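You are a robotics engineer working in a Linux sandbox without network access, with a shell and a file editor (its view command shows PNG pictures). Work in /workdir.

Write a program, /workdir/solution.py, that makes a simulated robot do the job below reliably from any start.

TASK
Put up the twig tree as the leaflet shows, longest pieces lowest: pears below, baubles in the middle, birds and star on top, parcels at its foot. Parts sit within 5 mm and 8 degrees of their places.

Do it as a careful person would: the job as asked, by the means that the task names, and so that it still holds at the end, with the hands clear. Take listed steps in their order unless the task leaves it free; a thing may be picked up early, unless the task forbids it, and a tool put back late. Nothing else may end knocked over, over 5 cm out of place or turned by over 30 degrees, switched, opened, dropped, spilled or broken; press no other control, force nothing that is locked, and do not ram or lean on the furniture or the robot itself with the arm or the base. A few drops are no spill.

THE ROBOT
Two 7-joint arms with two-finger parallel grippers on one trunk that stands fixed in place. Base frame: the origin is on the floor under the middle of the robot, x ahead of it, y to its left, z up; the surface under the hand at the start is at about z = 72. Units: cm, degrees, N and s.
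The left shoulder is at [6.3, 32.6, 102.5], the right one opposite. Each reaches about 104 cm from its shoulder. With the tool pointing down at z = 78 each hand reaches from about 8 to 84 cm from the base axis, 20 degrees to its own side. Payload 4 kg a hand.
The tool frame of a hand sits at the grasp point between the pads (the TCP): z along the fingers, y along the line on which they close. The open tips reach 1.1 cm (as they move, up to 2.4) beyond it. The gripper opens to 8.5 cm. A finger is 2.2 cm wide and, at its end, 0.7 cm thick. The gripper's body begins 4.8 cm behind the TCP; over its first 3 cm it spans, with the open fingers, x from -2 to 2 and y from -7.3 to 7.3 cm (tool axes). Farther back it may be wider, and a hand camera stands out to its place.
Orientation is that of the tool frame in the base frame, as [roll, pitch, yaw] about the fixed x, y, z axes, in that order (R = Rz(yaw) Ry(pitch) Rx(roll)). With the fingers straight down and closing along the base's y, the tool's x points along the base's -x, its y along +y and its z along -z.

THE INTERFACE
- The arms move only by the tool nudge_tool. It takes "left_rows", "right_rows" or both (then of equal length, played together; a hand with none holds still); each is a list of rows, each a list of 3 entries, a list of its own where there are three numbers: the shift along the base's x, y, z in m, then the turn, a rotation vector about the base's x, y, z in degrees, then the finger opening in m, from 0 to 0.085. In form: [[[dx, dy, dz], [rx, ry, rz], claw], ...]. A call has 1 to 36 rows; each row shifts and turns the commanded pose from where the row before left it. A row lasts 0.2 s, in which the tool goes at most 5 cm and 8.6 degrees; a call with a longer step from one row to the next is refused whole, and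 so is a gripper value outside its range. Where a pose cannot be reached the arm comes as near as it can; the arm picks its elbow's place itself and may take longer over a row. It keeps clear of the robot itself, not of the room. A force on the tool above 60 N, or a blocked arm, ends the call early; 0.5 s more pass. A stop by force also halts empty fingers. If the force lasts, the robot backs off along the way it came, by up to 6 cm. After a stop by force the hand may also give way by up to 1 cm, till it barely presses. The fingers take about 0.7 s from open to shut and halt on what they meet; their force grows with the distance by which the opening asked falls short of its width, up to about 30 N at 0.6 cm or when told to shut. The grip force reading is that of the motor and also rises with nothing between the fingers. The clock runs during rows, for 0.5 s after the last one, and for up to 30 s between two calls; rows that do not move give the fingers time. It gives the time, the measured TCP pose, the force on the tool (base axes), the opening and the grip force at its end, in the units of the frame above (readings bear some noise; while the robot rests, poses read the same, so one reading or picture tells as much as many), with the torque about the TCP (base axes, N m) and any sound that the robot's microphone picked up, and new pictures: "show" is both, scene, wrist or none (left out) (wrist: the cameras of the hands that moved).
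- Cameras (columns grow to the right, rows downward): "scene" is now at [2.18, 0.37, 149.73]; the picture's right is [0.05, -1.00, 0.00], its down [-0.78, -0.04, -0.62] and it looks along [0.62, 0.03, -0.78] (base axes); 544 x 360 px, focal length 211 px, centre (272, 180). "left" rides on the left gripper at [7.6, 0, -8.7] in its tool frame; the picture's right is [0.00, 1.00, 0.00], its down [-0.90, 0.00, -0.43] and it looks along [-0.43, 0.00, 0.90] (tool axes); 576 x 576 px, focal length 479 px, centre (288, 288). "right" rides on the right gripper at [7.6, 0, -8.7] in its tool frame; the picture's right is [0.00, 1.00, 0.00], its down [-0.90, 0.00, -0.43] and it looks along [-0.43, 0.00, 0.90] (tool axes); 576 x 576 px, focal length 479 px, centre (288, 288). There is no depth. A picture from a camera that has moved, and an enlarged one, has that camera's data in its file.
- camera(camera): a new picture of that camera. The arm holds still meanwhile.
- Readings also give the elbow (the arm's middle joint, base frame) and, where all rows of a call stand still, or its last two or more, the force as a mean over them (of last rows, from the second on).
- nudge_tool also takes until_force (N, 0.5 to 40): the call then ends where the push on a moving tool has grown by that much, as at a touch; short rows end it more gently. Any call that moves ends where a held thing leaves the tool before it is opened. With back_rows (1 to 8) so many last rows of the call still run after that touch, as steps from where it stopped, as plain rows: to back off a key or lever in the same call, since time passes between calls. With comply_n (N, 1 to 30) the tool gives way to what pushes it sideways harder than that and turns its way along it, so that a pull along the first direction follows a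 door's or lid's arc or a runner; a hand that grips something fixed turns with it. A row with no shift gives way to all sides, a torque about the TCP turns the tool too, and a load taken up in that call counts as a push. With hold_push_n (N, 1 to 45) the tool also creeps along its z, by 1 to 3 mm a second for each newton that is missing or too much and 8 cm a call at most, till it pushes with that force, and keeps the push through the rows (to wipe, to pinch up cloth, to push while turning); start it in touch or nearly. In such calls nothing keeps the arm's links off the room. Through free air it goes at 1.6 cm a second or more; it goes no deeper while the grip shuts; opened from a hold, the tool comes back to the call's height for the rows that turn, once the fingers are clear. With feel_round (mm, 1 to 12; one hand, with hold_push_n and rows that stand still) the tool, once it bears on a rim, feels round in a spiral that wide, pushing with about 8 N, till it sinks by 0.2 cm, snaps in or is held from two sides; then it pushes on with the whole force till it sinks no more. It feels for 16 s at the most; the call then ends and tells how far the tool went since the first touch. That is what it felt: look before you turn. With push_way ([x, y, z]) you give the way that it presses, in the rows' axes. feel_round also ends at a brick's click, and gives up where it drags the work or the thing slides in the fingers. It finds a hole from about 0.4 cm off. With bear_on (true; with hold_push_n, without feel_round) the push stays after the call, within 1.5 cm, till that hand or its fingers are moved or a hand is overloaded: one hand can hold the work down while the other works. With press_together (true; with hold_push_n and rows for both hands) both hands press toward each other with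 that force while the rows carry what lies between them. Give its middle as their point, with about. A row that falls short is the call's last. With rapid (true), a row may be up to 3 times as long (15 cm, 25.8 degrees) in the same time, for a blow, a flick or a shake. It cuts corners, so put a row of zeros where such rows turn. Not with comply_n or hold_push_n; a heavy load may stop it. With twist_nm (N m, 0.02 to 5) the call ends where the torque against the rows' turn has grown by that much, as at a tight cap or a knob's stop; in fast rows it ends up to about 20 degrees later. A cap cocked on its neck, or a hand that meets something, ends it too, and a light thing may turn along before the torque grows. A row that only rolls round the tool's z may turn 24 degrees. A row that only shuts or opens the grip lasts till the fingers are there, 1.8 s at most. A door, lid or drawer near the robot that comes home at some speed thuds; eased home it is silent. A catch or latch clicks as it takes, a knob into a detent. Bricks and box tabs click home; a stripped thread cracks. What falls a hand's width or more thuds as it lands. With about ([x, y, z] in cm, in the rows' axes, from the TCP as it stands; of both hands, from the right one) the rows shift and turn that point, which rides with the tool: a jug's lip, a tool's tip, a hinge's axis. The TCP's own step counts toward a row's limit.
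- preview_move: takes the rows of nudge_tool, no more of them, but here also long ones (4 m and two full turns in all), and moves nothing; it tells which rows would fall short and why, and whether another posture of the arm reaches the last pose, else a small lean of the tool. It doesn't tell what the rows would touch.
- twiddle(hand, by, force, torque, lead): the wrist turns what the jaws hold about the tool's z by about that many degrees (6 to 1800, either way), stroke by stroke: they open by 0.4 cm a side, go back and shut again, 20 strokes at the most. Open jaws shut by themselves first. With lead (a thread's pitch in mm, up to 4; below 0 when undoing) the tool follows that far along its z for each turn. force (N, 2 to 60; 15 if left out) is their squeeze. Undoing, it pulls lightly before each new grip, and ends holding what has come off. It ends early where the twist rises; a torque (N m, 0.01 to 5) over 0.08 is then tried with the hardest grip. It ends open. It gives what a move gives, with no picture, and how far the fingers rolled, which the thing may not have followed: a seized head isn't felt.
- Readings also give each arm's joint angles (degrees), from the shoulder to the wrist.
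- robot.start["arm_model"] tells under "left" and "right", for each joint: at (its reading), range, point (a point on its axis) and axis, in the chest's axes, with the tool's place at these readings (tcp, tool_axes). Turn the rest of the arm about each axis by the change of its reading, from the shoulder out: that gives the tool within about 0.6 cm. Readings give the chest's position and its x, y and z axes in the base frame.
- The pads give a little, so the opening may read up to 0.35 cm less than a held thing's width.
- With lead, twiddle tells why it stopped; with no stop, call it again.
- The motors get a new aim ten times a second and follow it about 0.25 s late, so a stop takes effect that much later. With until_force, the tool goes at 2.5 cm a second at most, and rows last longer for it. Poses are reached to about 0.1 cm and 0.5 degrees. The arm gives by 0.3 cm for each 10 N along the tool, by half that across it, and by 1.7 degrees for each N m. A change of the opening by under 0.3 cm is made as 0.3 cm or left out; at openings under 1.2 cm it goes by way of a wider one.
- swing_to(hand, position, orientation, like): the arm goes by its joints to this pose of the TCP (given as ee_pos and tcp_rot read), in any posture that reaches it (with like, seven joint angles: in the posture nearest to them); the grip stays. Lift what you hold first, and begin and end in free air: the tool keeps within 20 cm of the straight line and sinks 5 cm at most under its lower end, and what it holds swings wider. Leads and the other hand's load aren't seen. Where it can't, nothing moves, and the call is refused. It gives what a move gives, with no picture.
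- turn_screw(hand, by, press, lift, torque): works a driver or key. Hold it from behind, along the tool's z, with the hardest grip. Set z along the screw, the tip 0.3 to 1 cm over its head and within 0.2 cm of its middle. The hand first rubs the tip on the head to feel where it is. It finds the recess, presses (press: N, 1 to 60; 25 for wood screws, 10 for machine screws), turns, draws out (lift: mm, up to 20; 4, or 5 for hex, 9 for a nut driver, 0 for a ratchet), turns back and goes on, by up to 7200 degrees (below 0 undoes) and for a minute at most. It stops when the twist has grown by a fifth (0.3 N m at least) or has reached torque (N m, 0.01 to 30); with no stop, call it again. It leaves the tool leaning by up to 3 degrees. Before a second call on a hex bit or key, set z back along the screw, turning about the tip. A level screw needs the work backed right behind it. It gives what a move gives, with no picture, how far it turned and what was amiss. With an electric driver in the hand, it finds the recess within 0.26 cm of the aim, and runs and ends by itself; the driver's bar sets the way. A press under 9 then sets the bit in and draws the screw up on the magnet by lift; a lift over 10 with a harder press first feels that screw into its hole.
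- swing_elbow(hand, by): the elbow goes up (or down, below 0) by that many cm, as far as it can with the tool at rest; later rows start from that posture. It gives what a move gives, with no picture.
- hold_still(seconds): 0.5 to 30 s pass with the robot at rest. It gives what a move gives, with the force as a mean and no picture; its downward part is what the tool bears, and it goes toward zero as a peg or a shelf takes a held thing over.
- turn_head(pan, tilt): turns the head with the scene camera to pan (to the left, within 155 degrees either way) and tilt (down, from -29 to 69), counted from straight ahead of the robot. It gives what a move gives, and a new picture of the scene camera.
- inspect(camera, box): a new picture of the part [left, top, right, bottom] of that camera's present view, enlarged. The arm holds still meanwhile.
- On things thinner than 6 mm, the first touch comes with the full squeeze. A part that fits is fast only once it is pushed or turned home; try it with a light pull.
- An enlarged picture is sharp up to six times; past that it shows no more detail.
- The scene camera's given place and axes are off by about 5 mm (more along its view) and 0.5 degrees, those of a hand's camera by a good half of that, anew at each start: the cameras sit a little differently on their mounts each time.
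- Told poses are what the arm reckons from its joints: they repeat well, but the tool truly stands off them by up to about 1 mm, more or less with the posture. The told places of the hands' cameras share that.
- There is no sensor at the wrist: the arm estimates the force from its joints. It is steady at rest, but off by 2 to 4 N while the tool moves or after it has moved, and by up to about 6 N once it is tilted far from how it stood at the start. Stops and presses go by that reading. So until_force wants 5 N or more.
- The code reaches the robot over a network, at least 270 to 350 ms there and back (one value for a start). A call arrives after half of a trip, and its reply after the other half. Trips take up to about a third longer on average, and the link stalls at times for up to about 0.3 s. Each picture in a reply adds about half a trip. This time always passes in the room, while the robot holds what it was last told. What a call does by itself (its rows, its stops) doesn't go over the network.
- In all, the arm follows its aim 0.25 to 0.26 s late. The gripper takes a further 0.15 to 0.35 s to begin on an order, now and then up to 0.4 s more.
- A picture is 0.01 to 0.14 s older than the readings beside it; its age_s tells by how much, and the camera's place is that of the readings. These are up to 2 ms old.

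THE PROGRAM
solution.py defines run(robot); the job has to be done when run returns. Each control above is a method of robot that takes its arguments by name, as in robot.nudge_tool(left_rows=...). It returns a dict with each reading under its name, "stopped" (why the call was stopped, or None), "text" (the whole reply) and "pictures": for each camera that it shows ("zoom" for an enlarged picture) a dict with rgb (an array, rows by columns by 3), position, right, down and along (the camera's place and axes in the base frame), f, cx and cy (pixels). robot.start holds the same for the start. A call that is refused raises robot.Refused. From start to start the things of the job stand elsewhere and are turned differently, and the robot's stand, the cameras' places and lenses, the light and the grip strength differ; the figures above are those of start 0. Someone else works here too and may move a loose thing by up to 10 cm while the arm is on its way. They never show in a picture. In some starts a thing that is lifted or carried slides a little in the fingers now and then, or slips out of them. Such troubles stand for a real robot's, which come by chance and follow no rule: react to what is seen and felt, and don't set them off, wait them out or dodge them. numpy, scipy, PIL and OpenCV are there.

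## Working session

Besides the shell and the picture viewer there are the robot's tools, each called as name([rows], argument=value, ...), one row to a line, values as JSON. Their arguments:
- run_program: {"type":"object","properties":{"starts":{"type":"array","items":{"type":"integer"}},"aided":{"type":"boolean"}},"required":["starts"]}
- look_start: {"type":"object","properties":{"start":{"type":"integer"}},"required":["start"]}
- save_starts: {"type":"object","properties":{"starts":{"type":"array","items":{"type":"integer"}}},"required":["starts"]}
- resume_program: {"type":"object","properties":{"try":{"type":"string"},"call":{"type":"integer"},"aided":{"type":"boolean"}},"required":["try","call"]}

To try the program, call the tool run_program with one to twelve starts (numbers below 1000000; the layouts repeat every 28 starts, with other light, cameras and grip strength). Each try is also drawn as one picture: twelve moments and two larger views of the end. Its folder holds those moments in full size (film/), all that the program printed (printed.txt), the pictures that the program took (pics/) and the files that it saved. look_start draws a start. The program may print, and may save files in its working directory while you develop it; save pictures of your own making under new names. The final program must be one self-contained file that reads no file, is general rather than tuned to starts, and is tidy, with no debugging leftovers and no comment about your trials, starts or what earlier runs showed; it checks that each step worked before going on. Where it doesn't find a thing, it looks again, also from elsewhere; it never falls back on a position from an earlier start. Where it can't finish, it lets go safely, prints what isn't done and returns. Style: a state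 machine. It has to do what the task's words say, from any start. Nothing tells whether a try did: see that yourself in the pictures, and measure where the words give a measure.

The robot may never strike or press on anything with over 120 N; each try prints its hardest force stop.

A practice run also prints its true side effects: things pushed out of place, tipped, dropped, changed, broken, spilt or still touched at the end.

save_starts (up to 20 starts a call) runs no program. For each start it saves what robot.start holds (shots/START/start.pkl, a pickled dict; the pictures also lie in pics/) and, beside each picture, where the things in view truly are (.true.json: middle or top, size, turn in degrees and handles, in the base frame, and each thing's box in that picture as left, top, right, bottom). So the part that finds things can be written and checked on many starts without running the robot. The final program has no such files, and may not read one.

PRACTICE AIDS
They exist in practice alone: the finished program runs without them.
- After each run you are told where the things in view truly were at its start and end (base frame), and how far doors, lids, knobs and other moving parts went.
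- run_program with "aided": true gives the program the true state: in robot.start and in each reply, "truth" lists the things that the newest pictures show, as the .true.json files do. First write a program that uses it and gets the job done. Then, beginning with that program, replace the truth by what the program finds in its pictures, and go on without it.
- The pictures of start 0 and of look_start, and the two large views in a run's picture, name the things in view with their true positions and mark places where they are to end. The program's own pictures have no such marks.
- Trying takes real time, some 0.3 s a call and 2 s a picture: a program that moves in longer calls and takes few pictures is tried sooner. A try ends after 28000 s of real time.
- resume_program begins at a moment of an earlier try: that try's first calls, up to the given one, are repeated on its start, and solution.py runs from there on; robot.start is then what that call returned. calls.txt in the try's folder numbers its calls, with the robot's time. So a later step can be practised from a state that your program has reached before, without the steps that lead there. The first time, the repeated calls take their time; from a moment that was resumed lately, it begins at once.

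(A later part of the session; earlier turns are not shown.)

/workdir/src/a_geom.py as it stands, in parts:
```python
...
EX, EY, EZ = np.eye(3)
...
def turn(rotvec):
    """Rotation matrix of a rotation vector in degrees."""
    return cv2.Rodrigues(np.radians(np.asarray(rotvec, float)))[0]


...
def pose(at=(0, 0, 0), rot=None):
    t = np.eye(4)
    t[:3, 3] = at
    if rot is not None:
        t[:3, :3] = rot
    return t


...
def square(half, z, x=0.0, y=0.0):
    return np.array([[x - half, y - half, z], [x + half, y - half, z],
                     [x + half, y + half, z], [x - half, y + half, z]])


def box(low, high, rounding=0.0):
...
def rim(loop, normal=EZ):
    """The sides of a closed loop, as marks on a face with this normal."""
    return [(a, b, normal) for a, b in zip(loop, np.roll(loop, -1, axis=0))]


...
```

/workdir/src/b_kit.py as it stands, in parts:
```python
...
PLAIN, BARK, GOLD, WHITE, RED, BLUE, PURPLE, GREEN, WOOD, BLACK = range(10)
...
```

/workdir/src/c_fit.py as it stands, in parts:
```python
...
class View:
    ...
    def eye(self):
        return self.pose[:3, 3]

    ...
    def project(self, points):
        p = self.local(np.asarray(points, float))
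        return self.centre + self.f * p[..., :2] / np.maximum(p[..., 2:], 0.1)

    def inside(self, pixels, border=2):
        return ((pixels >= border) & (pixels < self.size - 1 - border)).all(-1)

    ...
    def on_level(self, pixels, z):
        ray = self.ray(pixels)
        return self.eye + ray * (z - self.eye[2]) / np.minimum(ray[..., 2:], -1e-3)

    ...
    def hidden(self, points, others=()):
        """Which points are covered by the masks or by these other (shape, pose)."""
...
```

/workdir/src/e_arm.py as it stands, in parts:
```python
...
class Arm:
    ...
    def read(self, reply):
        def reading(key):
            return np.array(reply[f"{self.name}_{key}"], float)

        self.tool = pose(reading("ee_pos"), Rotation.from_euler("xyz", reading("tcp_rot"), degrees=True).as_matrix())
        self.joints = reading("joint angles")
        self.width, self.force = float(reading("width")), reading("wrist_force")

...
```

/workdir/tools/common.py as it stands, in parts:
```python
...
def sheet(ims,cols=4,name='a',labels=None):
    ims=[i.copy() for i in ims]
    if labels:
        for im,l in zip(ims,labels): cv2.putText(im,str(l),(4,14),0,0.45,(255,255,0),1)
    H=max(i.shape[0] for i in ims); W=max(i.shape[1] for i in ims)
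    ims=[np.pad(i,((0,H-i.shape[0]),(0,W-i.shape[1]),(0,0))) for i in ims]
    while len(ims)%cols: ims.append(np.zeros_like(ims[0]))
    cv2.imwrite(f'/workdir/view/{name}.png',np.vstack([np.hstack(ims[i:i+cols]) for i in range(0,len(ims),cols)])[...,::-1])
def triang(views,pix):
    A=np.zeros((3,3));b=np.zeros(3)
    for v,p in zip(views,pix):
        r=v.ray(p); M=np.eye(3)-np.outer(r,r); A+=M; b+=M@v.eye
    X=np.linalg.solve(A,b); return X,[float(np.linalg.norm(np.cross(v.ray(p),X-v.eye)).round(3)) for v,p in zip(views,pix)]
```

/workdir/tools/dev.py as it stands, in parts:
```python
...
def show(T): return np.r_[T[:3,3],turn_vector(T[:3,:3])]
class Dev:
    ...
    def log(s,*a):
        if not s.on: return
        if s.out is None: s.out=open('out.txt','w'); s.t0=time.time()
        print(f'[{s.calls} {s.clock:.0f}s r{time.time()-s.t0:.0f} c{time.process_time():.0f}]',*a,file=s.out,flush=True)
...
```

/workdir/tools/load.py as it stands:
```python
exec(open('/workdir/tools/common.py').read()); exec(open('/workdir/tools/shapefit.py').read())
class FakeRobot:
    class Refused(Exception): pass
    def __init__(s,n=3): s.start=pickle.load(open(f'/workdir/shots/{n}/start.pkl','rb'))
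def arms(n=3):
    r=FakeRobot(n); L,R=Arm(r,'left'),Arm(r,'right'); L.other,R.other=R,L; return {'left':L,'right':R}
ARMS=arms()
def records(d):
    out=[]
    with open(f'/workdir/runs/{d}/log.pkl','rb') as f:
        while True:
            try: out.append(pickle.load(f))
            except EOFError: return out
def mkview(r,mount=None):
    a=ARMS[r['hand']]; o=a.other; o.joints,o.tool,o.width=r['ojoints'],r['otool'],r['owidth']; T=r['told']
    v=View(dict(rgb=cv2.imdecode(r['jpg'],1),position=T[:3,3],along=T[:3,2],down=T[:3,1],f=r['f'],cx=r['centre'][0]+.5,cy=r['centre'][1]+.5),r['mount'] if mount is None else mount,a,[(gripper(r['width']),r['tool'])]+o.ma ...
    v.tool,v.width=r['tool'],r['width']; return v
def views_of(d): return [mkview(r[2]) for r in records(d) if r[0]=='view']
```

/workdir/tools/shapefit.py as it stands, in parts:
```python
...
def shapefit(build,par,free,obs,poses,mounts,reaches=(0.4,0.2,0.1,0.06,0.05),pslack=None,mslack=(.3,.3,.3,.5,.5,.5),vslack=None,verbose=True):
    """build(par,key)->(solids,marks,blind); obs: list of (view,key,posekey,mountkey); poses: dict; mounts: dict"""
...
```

View /workdir/view/a.png

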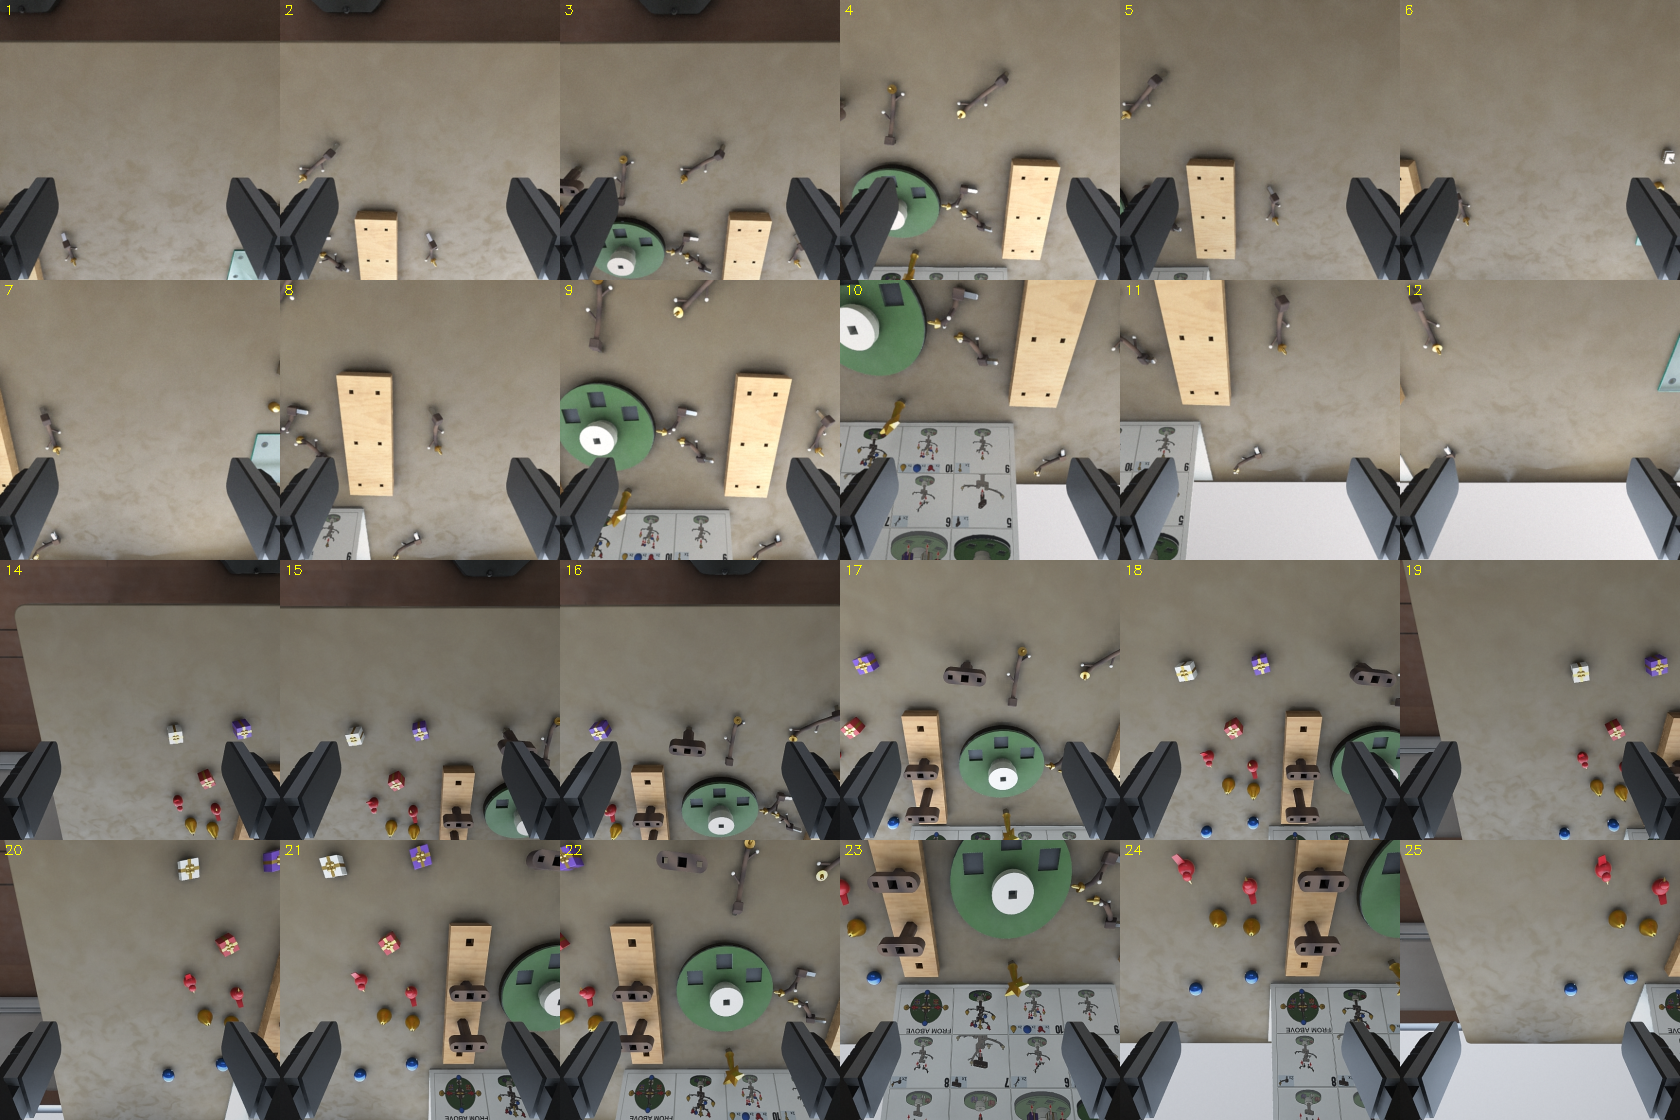

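```bash
cd /workdir && cat > tools/surveys.py <<'E'
exec(open('/workdir/tools/load.py').read())
def run_of(n): return f"{'010' if n<10 else '011' if n<19 else '012'}_start{n}"
def truth(n):
    out={}
    for f in glob.glob(f'/workdir/shots/{n}/pics/*.true.json'):
        for t in json.load(open(f))['things']: out[(t['name'],tuple(t['centre']))]=t
    return list(out.values())
E
python3 - <<'E'
exec(open('/workdir/tools/surveys.py').read())
for n in range(0,28,2):
    V=views_of(run_of(n))
    for vs in (V[1:13],V[14:26]):
        m=np.array([np.median(v.rgb[100:350:4,::4].reshape(-1,3),0) for v in vs])
        md=np.median(m,0)
        print(n,md,np.log(md[[0,2]]/md[1]).round(2),m[:,1].astype(int),(np.log(m[:,0]/m[:,1]).std()).round(3), len(truth(n)))
E
```

```text
0 [149.  136.  111.5] [ 0.09 -0.2 ] [139 128 139 114 125 140 137 135 118 133 156 152] 0.022 16
0 [128.5 119.   98.5] [ 0.08 -0.19] [109 112 121 105 112 117 121 121 116 131 128 127] 0.01 16
2 [130.  118.5 100.5] [ 0.09 -0.16] [113 118 110 119 117 124 128 112 115 136 126 120] 0.009 16
2 [125.5 118.  102.5] [ 0.06 -0.14] [114 126 105 107 110 122 123 105  97 125 129 132] 0.017 16
4 [145.5 139.5 118.5] [ 0.04 -0.16] [131 131 133 134 141 137 152 163 138 144 178 178] 0.014 16
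4 [152.5 143.  119.5] [ 0.06 -0.18] [128 136 137 128 144 142 141 147 149 148 160 171] 0.013 16
6 [109.5 103.5  87. ] [ 0.06 -0.17] [ 96 108  93 103 102 104 103 105 101 112 120 123] 0.018 16
6 [116.5 119.5 101. ] [-0.03 -0.17] [106 121 114 118 114 116 132 123 106 138 130 121] 0.019 16
8 [106.   98.5  83.5] [ 0.07 -0.17] [ 88  90  98  90  96  96 103  99 101 115 123 114] 0.009 16
8 [120.5 113.   94. ] [ 0.06 -0.18] [105 112 114 106 107 109 120 107 114 130 144 125] 0.016 16
10 [131.5 124.5 102. ] [ 0.05 -0.2 ] [124 114 113 117 115 125 133 119 125 130 145 134] 0.013 16
10 [122.  112.5  95.5] [ 0.08 -0.16] [104 116 108 105 114 111 121 115 102 134 124 111] 0.011 16
12 [139.  127.  107.5] [ 0.09 -0.17] [129 115 125 122 119 123 134 139 118 151 158 141] 0.014 16
12 [135. 125. 106.] [ 0.08 -0.16] [120 127 120 116 126 128 122 124 117 139 143 142] 0.013 16
14 [113.  107.5  94. ] [ 0.05 -0.13] [107 110 106 106 112 107 107 108  98 109 114 123] 0.009 16
14 [103.5  96.5  82. ] [ 0.07 -0.16] [ 99 104  97  94  94  92  92  91  96 105 108 109] 0.012 16
16 [112. 107.  96.] [ 0.05 -0.11] [108 104 102 104 104 106 129 117 104 126 126 136] 0.01 16
16 [118.5 110.   94.5] [ 0.07 -0.15] [ 95 104 109 102 111 108 114 113 101 123 114 119] 0.01 16
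18 [127. 116.  97.] [ 0.09 -0.18] [121 105 111 109 114 119 109 118 106 120 120 125] 0.009 16
18 [140. 131. 110.] [ 0.07 -0.17] [126 129 133 125 122 127 145 127 138 136 144 154] 0.013 16
20 [130.  116.   95.5] [ 0.11 -0.19] [113 116 107 117 114 115 126 125 113 116 131 147] 0.013 16
20 [116.5 107.5  89. ] [ 0.08 -0.19] [101 105 101  99 110 110 113 101 101 111 126 123] 0.021 16
22 [141.  133.5 115. ] [ 0.05 -0.15] [133 133 125 132 126 148 147 134 131 144 158 152] 0.016 16
22 [144.  134.5 114. ] [ 0.07 -0.17] [128 134 128 121 136 133 133 144 135 141 148 135] 0.01 16
24 [176.5 156.5 125.5] [ 0.12 -0.22] [150 152 147 142 155 153 158 175 165 175 182 187] 0.01 16
24 [161.  147.5 120. ] [ 0.09 -0.21] [140 139 145 150 141 153 153 144 132 157 165 169] 0.013 16
26 [112.5 104.5  86.5] [ 0.07 -0.19] [101 102 105 100 104  95 107 114 104 109 117 122] 0.012 16
26 [112.  104.   84.5] [ 0.07 -0.21] [109 101  95  91 102 106  97 106 102 113 117 120] 0.014 16
```

```bash
cd /workdir && cat > /tmp/t.py <<'E'
exec(open('/workdir/tools/surveys.py').read())
def feats(v):
    im=np.log(cv2.GaussianBlur(v.rgb.astype(np.float32),(0,0),0.8)+4)
    f=np.dstack([im[...,0]-im[...,1],im[...,2]-im[...,1],im.mean(2)])
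    s=f[::6,::6].reshape(-1,3); s=s[(np.abs(s[:,:2]-[0.07,-0.17])<0.1).all(1)]
    return f-np.median(s,0)
ims=[]
for n,k in ((7,9),(7,22),(24,9),(16,8),(14,21),(8,4)):
    v=views_of(run_of(n))[k]; f=feats(v)
    a=np.dstack([128+f[...,0]*500,128+f[...,2]*100,128+f[...,1]*500]).clip(0,255).astype(np.uint8)
    ims+=[cv2.resize(x[:460],(500,400),interpolation=cv2.INTER_AREA) for x in (v.rgb,a)]
sheet(ims,4)
E
python3 /tmp/t.py
```

```text
(no output)
```

View /workdir/view/a.png

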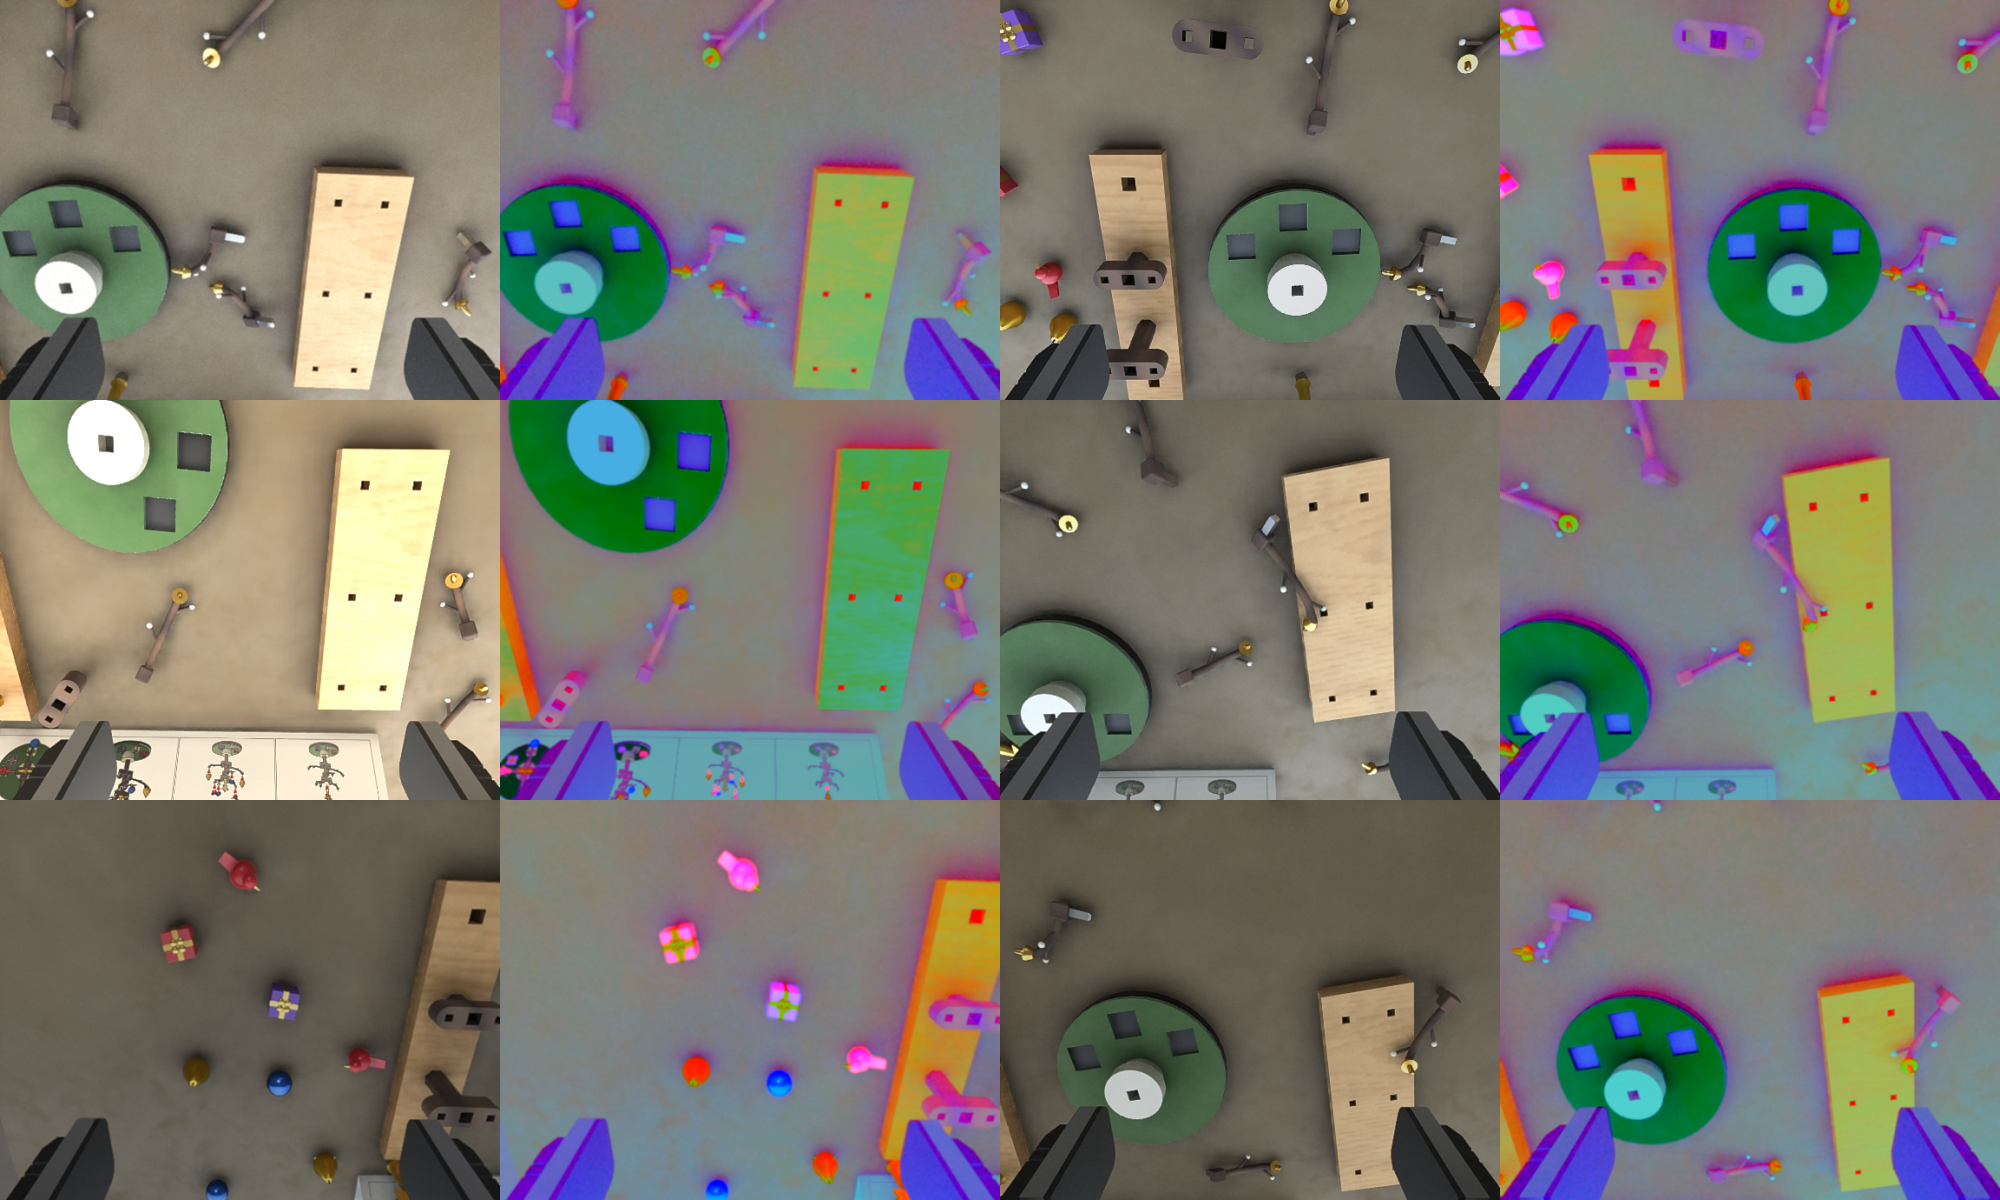

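```bash
cd /workdir && cat > /tmp/t.py <<'E'
exec(open('/workdir/tools/surveys.py').read())
def feats(v):
    im=np.log(cv2.GaussianBlur(v.rgb.astype(np.float32),(0,0),0.8)+4)
    f=np.dstack([im[...,0]+im[...,2]-2*im[...,1],im[...,0]-im[...,2],im.mean(2)])
    s=f[::6,::6].reshape(-1,3); s=s[(np.abs(s[:,:2]-[-0.1,0.24])<[0.1,0.15]).all(1)]
    return f-np.median(s,0)
out={}
for n in range(0,28,3):
    V=views_of(run_of(n)); T=truth(n)
    for v in V[1:13]+V[14:]:
        f=None
        for t in T:
            c=np.array(t['centre']); nm=t['name']
            if 'branch' in nm or 'star' in nm: continue
            if 'trunk' in nm: nm='trunk'
            if 'base' in nm: c=c+[0,0,-0.6]+turn(EZ*t['yaw'])@[0,6,0]
            if 'parcel' in nm: c=c+turn(EZ*t['yaw'])@[0.7,0.7,1.2]
            p=v.project(c)
            if v.inside(p,5) and not v.hidden(c[None])[0]:
                if f is None: f=feats(v)
                out.setdefault(nm,[]).append(f[int(p[1]),int(p[0])])
for k,x in out.items():
    x=np.array(x,np.float32); K=5 if 'parcel' in k else 2
    _,lab,C=cv2.kmeans(x,K,None,(3,50,0.001),5,cv2.KMEANS_PP_CENTERS)
    for i in range(K): print(k,(lab==i).sum(),C[i],x[lab[:,0]==i].std(0))
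v=views_of(run_of(7))[9]; f=feats(v)
for nm,p in dict(wood=(400,300),woodside=(420,196),pot=(60,320),recess=(72,245),peg=(272,275),cup=(243,68),finger=(50,480),table=(200,150),shadow=(400,185)).items(): print(nm,f[p[1],p[0]])
E
python3 /tmp/t.py
```

```text
tree base 64 [-0.495 -0.192 -0.083] [0.061 0.035 0.066]
tree base 4 [ 0.095 -0.277  0.7  ] [0.017 0.024 0.037]
tiny parcel 9 [0.011 0.138 0.15 ] [0.197 0.237 0.162]
tiny parcel 36 [ 0.925 -0.599  0.17 ] [0.142 0.069 0.066]
tiny parcel 18 [ 1.044  0.541 -0.061] [0.066 0.066 0.15 ]
tiny parcel 45 [ 0.055 -0.187  0.629] [0.088 0.12  0.099]
tiny parcel 24 [0.787 0.4   0.09 ] [0.118 0.076 0.081]
trunk 55 [ 0.126 -0.004 -0.321] [0.026 0.088 0.194]
trunk 137 [ 0.122  0.166 -1.034] [0.036 0.089 0.274]
tree pear 66 [-0.825  1.202 -0.413] [0.139 0.216 0.185]
tree pear 78 [-1.001  1.599 -0.737] [0.112 0.16  0.112]
tree bauble 108 [ 0.024 -1.601 -0.548] [0.043 0.094 0.177]
tree bauble 39 [ 0.061 -1.234 -0.187] [0.052 0.263 0.2  ]
tree bird 4 [ 1.344  0.825 -0.356] [0.017 0.01  0.053]
tree bird 4 [ 1.342  0.885 -0.538] [0.049 0.009 0.05 ]
wood [-0.05   0.094  0.512]
woodside [-0.023  0.321 -0.546]
pot [ 0.053 -0.195  0.646]
recess [ 0.085 -0.37  -0.443]
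peg [ 0.045 -0.273  0.608]
cup [-0.618  1.045 -0.22 ]
finger [ 0.052 -0.296 -0.533]
table [ 0.01  -0.009  0.021]
shadow [-0.002  0.032 -0.761]
```

```bash
cd /workdir && cat tools/shapefit.py && python3 - <<'E'
exec(open('/workdir/tools/surveys.py').read())
V=views_of(run_of(7))
sheet([V[9].rgb,V[4].rgb,V[22].rgb,V[17].rgb,V[10].rgb,V[23].rgb],3)
E
```

```text
from scipy.optimize import least_squares
def pv(x): return pose(x[:3],cv2.Rodrigues(np.array(x[3:6],float))[0])
def shapefit(build,par,free,obs,poses,mounts,reaches=(0.4,0.2,0.1,0.06,0.05),pslack=None,mslack=(.3,.3,.3,.5,.5,.5),vslack=None,verbose=True):
    """build(par,key)->(solids,marks,blind); obs: list of (view,key,posekey,mountkey); poses: dict; mounts: dict"""
    par=dict(par); pk=list(poses); mk=list(mounts); P0=dict(poses); M0=dict(mounts); nf=len(free)
    nv=len(obs) if vslack is not None else 0
    x=np.r_[[par[k] for k in free],np.zeros(6*(len(pk)+len(mk)+nv))]; x0=x.copy()
    def unpack(x):
        p=dict(par); p.update(zip(free,x[:nf])); D=x[nf:].reshape(-1,6)
        return p,{k:P0[k]@pv(D[i]) for i,k in enumerate(pk)},{k:M0[k]@pv(D[len(pk)+i]) for i,k in enumerate(mk)},[pv(d) for d in D[len(pk)+len(mk):]]
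    sl=lambda s:np.r_[s[:3],np.radians(s[3:])]
    sig=np.concatenate([np.full(nf,0.3)]+[sl((pslack or {}).get(k,(3,3,3,40,40,40))) for k in pk]+[sl(mslack)]*len(mk)+([sl(vslack)]*nv if nv else []))
    for reach in reaches:
        p,PP,MM,VV=unpack(x); S={k:Shape(*build(p,k)) for k in {o[1] for o in obs}}; data=[]
        for i,(v,k,a,m) in enumerate(obs):
            v.pose=v.told@MM[m]@(VV[i] if nv else np.eye(4)); sh=S[k]; T=PP[a]; o=Outline(sh,T,v,5)
            px=v.project(apply(T,o.points)); sc=v.scale(apply(T,sh.centre)); w=max(reach*sc,2.5); off,st=find_edges(v,px,o.normals,w)
            tr=st/(1+(off/(w*0.6))**2)**2; j=np.arange(len(px)),tr.argmax(1); keep=tr[j]>0.15
            pts=o.points[keep]; own=o.owners[keep]; n=o.normals[keep]; tgt=((px*o.normals).sum(1)+off[j])[keep]
            allv=np.vstack([sh.points,sh.marks[:,:2].reshape(-1,3)]); first=np.cumsum([0]+[len(s) for s in sh.solids])
            I=np.zeros((len(pts),2),int); lam=np.zeros(len(pts))
            for s in set(own):
                if s>=0:
                    idx=first[s]+cv2.convexHull(v.project(apply(T,sh.solids[s])).astype(np.float32),returnPoints=False)[:,0]; E=np.column_stack([idx,np.roll(idx,-1)])
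                else: E=first[-1]+np.arange(2*len(sh.marks)).reshape(-1,2)
                A,B=allv[E[:,0]],allv[E[:,1]]; q=pts[own==s][:,None]
                l=np.clip(((q-A)*(B-A)).sum(2)/np.maximum(((B-A)**2).sum(1),1e-12),0,1); d=np.linalg.norm(A+l[...,None]*(B-A)-q,axis=2); e=d.argmin(1)
                I[own==s]=E[e]; lam[own==s]=l[np.arange(len(e)),e]
            data.append((I,lam[:,None],n,tgt,np.sqrt(st[j][keep])/w*3,sc))
        def res(x,raw=False):
            p,PP,MM,VV=unpack(x); A={}
            for k in S:
                b=build(p,k); A[k]=np.vstack([np.asarray(s[0],float) for s in b[0]]+[np.array(b[1],float).reshape(-1,3,3)[:,:2].reshape(-1,3)])
            out=[]
            for i,((v,k,a,m),(I,lam,n,tgt,w,sc)) in enumerate(zip(obs,data)):
                v.pose=v.told@MM[m]@(VV[i] if nv else np.eye(4)); r=(v.project(apply(PP[a],A[k][I[:,0]]*(1-lam)+A[k][I[:,1]]*lam))*n).sum(1)-tgt
                out.append(r/sc if raw else r*w)
            return out if raw else np.concatenate(out)
        for it in range(4):
            r=res(x); J=np.column_stack([(res(x+1e-5*e)-r)/1e-5 for e in np.eye(len(x))]) if it%2==0 else J
            W=1/(1+r**2)**2; H=J.T@(J*W[:,None])+np.diag(sig**-2.); x=x-np.linalg.solve(H,J.T@(W*r)+(x-x0)/sig**2)
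    R=res(x,True); p,PP,MM,VV=unpack(x)
    if verbose:
        sd=np.sqrt(np.diag(np.linalg.inv(H)))
        print('med|res| mm',[round(10*float(np.median(np.abs(r))),2) for r in R]); print(', '.join(f'{k}={p[k]:.3f}'+('?' if sd[i]>0.03 else '') for i,k in enumerate(free)))
    return p,PP,MM,VV
def show(T): return np.r_[T[:3,3],turn_vector(T[:3,:3])]
```

View /workdir/view/a.png

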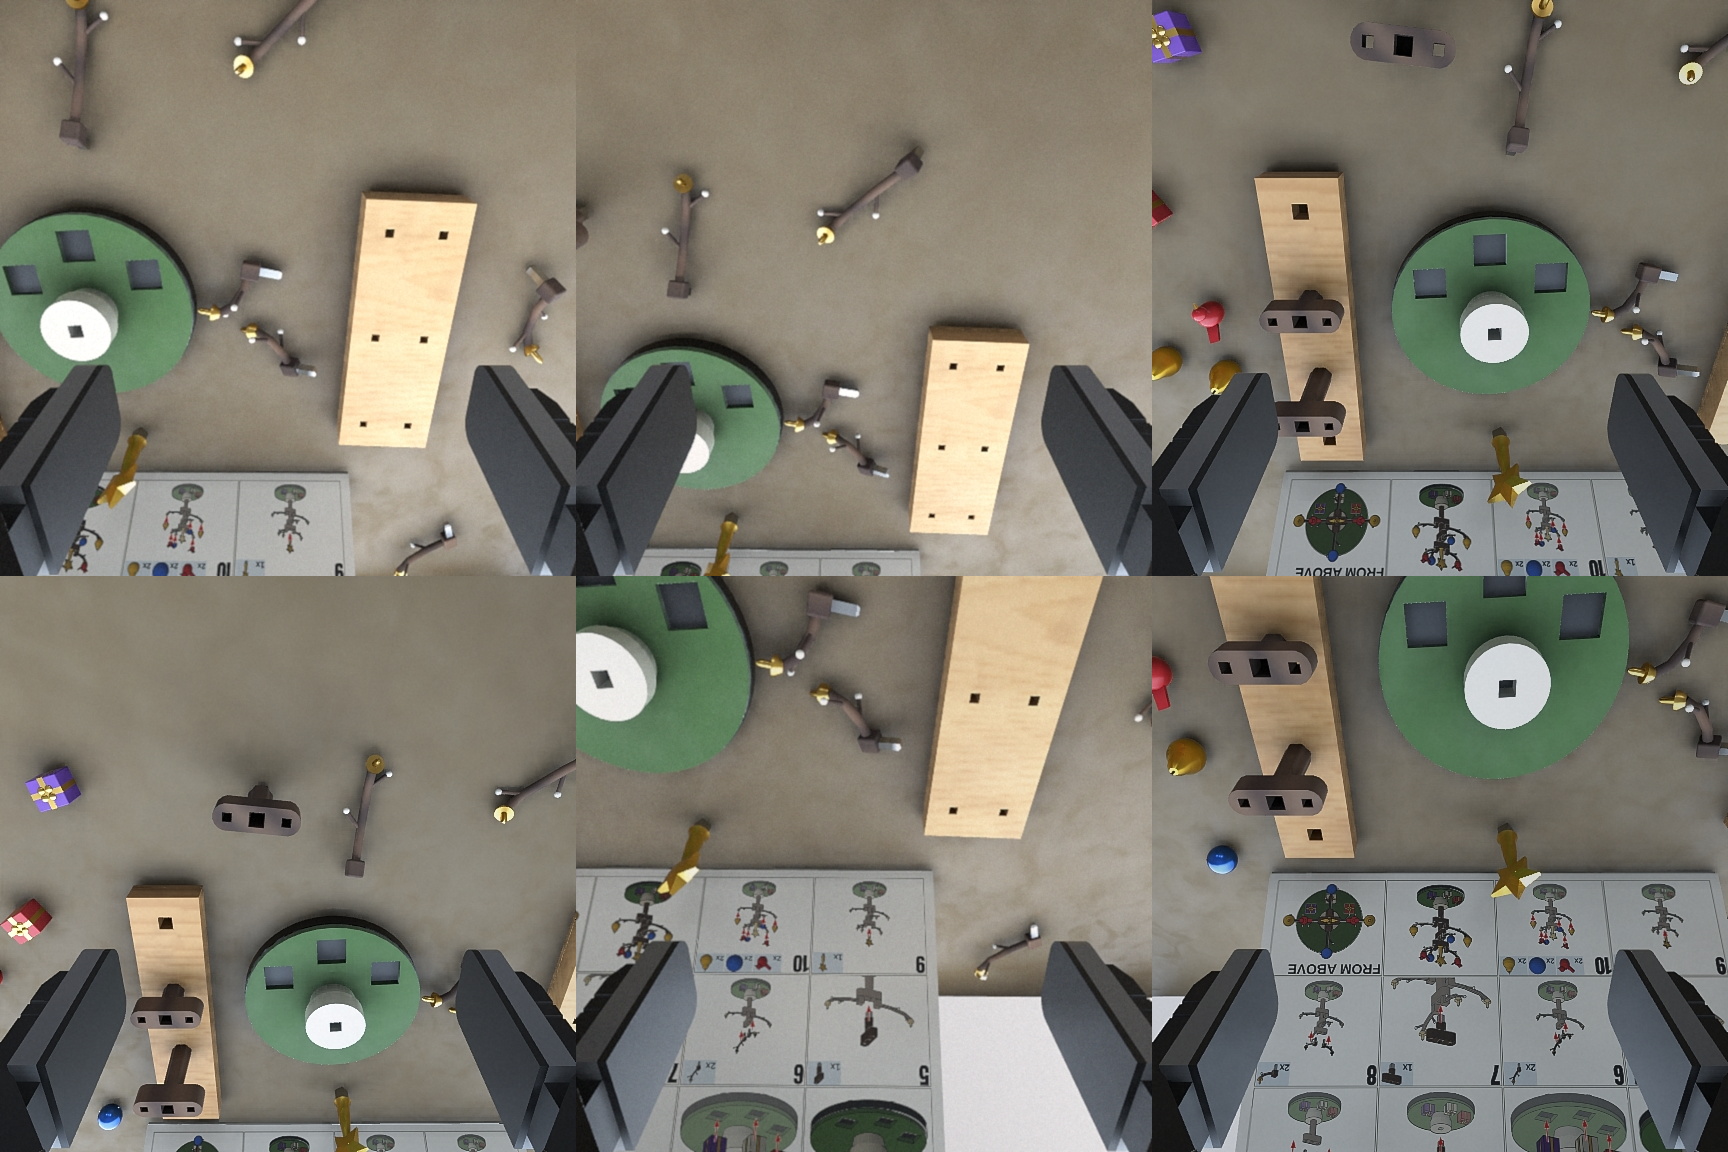

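```bash
cd /workdir && python3 - <<'E'
exec(open('/workdir/tools/surveys.py').read())
V=views_of(run_of(7))
a,b=V[9],V[4]
for p,q in (((365,198),(932-576,341)),((476,203),(1028-576,343)),((427,447),(988-576,534)),((339,445),(910-576,532)),((390,233),(953-576,366)),((443,235),(1000-576,368)),((375,338),(941-576,447)),((363,424),(931-576,515)),((349,473),(919-576,551))):
    print(triang([a,b],[p,q]), a.on_level(p,74.2))
a=V[22]
for p in ((1255,178),(1342,178),(1363,459),(1287,460),(1300,211),(1329,440)): print(a.on_level((p[0]-1152,p[1]),74.2))
print(a.on_level((1286-1152,472),72),V[9].on_level((349,473),72))
def build(p,k):
    if k=='b': return [(box((-p['a'],-p['b'],0),(p['a'],p['b'],p['h'])),WOOD)],[m for x in(-1,0,1) for y in(-1,1) for m in rim(square(p['s'],p['h'],x*p['dx'],y*p['dy']))]
    return [(box((-p['A'],-p['B'],0),(p['A'],p['B'],p['H'])),WOOD)],[m for x in(-1.5,1.5) for m in rim(square(p['S'],p['H'],x*p['DX']))]
c=np.mean([V[9].on_level(p,74.2) for p in ((365,198),(476,203),(427,447),(339,445))],0); C=np.mean([a.on_level((p[0]-1152,p[1]),74.2) for p in ((1255,178),(1342,178),(1363,459),(1287,460))],0)
obs=[(V[i],'b','b','l') for i in (2,3,4,5,8,9,10,11)]+[(V[i],'t','t','r') for i in (15,17,18,21,22,23,24)]
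r=shapefit(build,dict(a=12,b=4,h=2.2,s=.32,dx=9.5,dy=2,A=13.5,B=3,H=2.2,S=.52,DX=7.2),'a b h s dx dy A B H S DX'.split(),obs,{'b':pose([*c[:2],72]),'t':pose([*C[:2],72])},{'l':np.eye(4),'r':np.eye(4)},reaches=(0.8,.5,.3,.15,.1),pslack={k:(3,3,.01,.01,.01,5) for k in 'bt'})
print([show(t) for t in r[1].values()],[show(t) for t in r[2].values()])
E
```

```text
(array([61.06 , 15.447, 75.41 ]), [0.048, 0.048]) [61.375 15.597 74.2  ]
(array([61.527, 23.491, 74.916]), [0.004, 0.004]) [61.721 23.774 74.2  ]
(array([84.25 , 22.737, 75.23 ]), [0.037, 0.037]) [85.246 23.171 74.2  ]
(array([84.23 , 14.735, 75.051]), [0.005, 0.005]) [85.036 14.85  74.2  ]
(array([63.786, 17.495, 74.989]), [0.006, 0.006]) [64.054 17.678 74.2  ]
(array([63.898, 21.421, 75.083]), [0.019, 0.019]) [64.199 21.702 74.2  ]
(array([72.842, 17.132, 74.932]), [0.004, 0.004]) [73.287 17.292 74.2  ]
(array([81.827, 16.768, 74.963]), [0.011, 0.011]) [82.497 16.934 74.2  ]
(array([89.407, 16.111, 73.432]), [0.021, 0.021]) [88.604 15.998 74.2  ]
[ 60.125 -23.161  74.2  ]
[ 60.135 -16.905  74.2  ]
[ 87.189 -17.292  74.2  ]
[ 87.292 -24.626  74.2  ]
[ 62.575 -20.236  74.2  ]
[ 84.785 -20.325  74.2  ]
[ 91.19  -25.898  72.   ] [90.918 16.384 72.   ]
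med|res| mm [0.3, 0.14, 0.14, 0.12, 0.12, 0.08, 0.05, 0.07, 0.3, 0.12, 0.1, 0.09, 0.07, 0.07, 0.08]
a=11.496, b=3.998, h=2.378, s=0.281, dx=8.995, dy=1.997, A=13.498, B=2.987, H=2.201?, S=0.570, DX=7.336
[array([73.012, 19.083, 72.001, -0.   , -0.001, -2.171]), array([ 73.03 , -20.18 ,  71.998,   0.   ,  -0.003,   0.132])] [array([ 0.026,  0.095,  0.554,  0.273, -0.114, -0.129]), array([-0.021, -0.376, -0.122,  0.315,  0.101, -0.143])]
```

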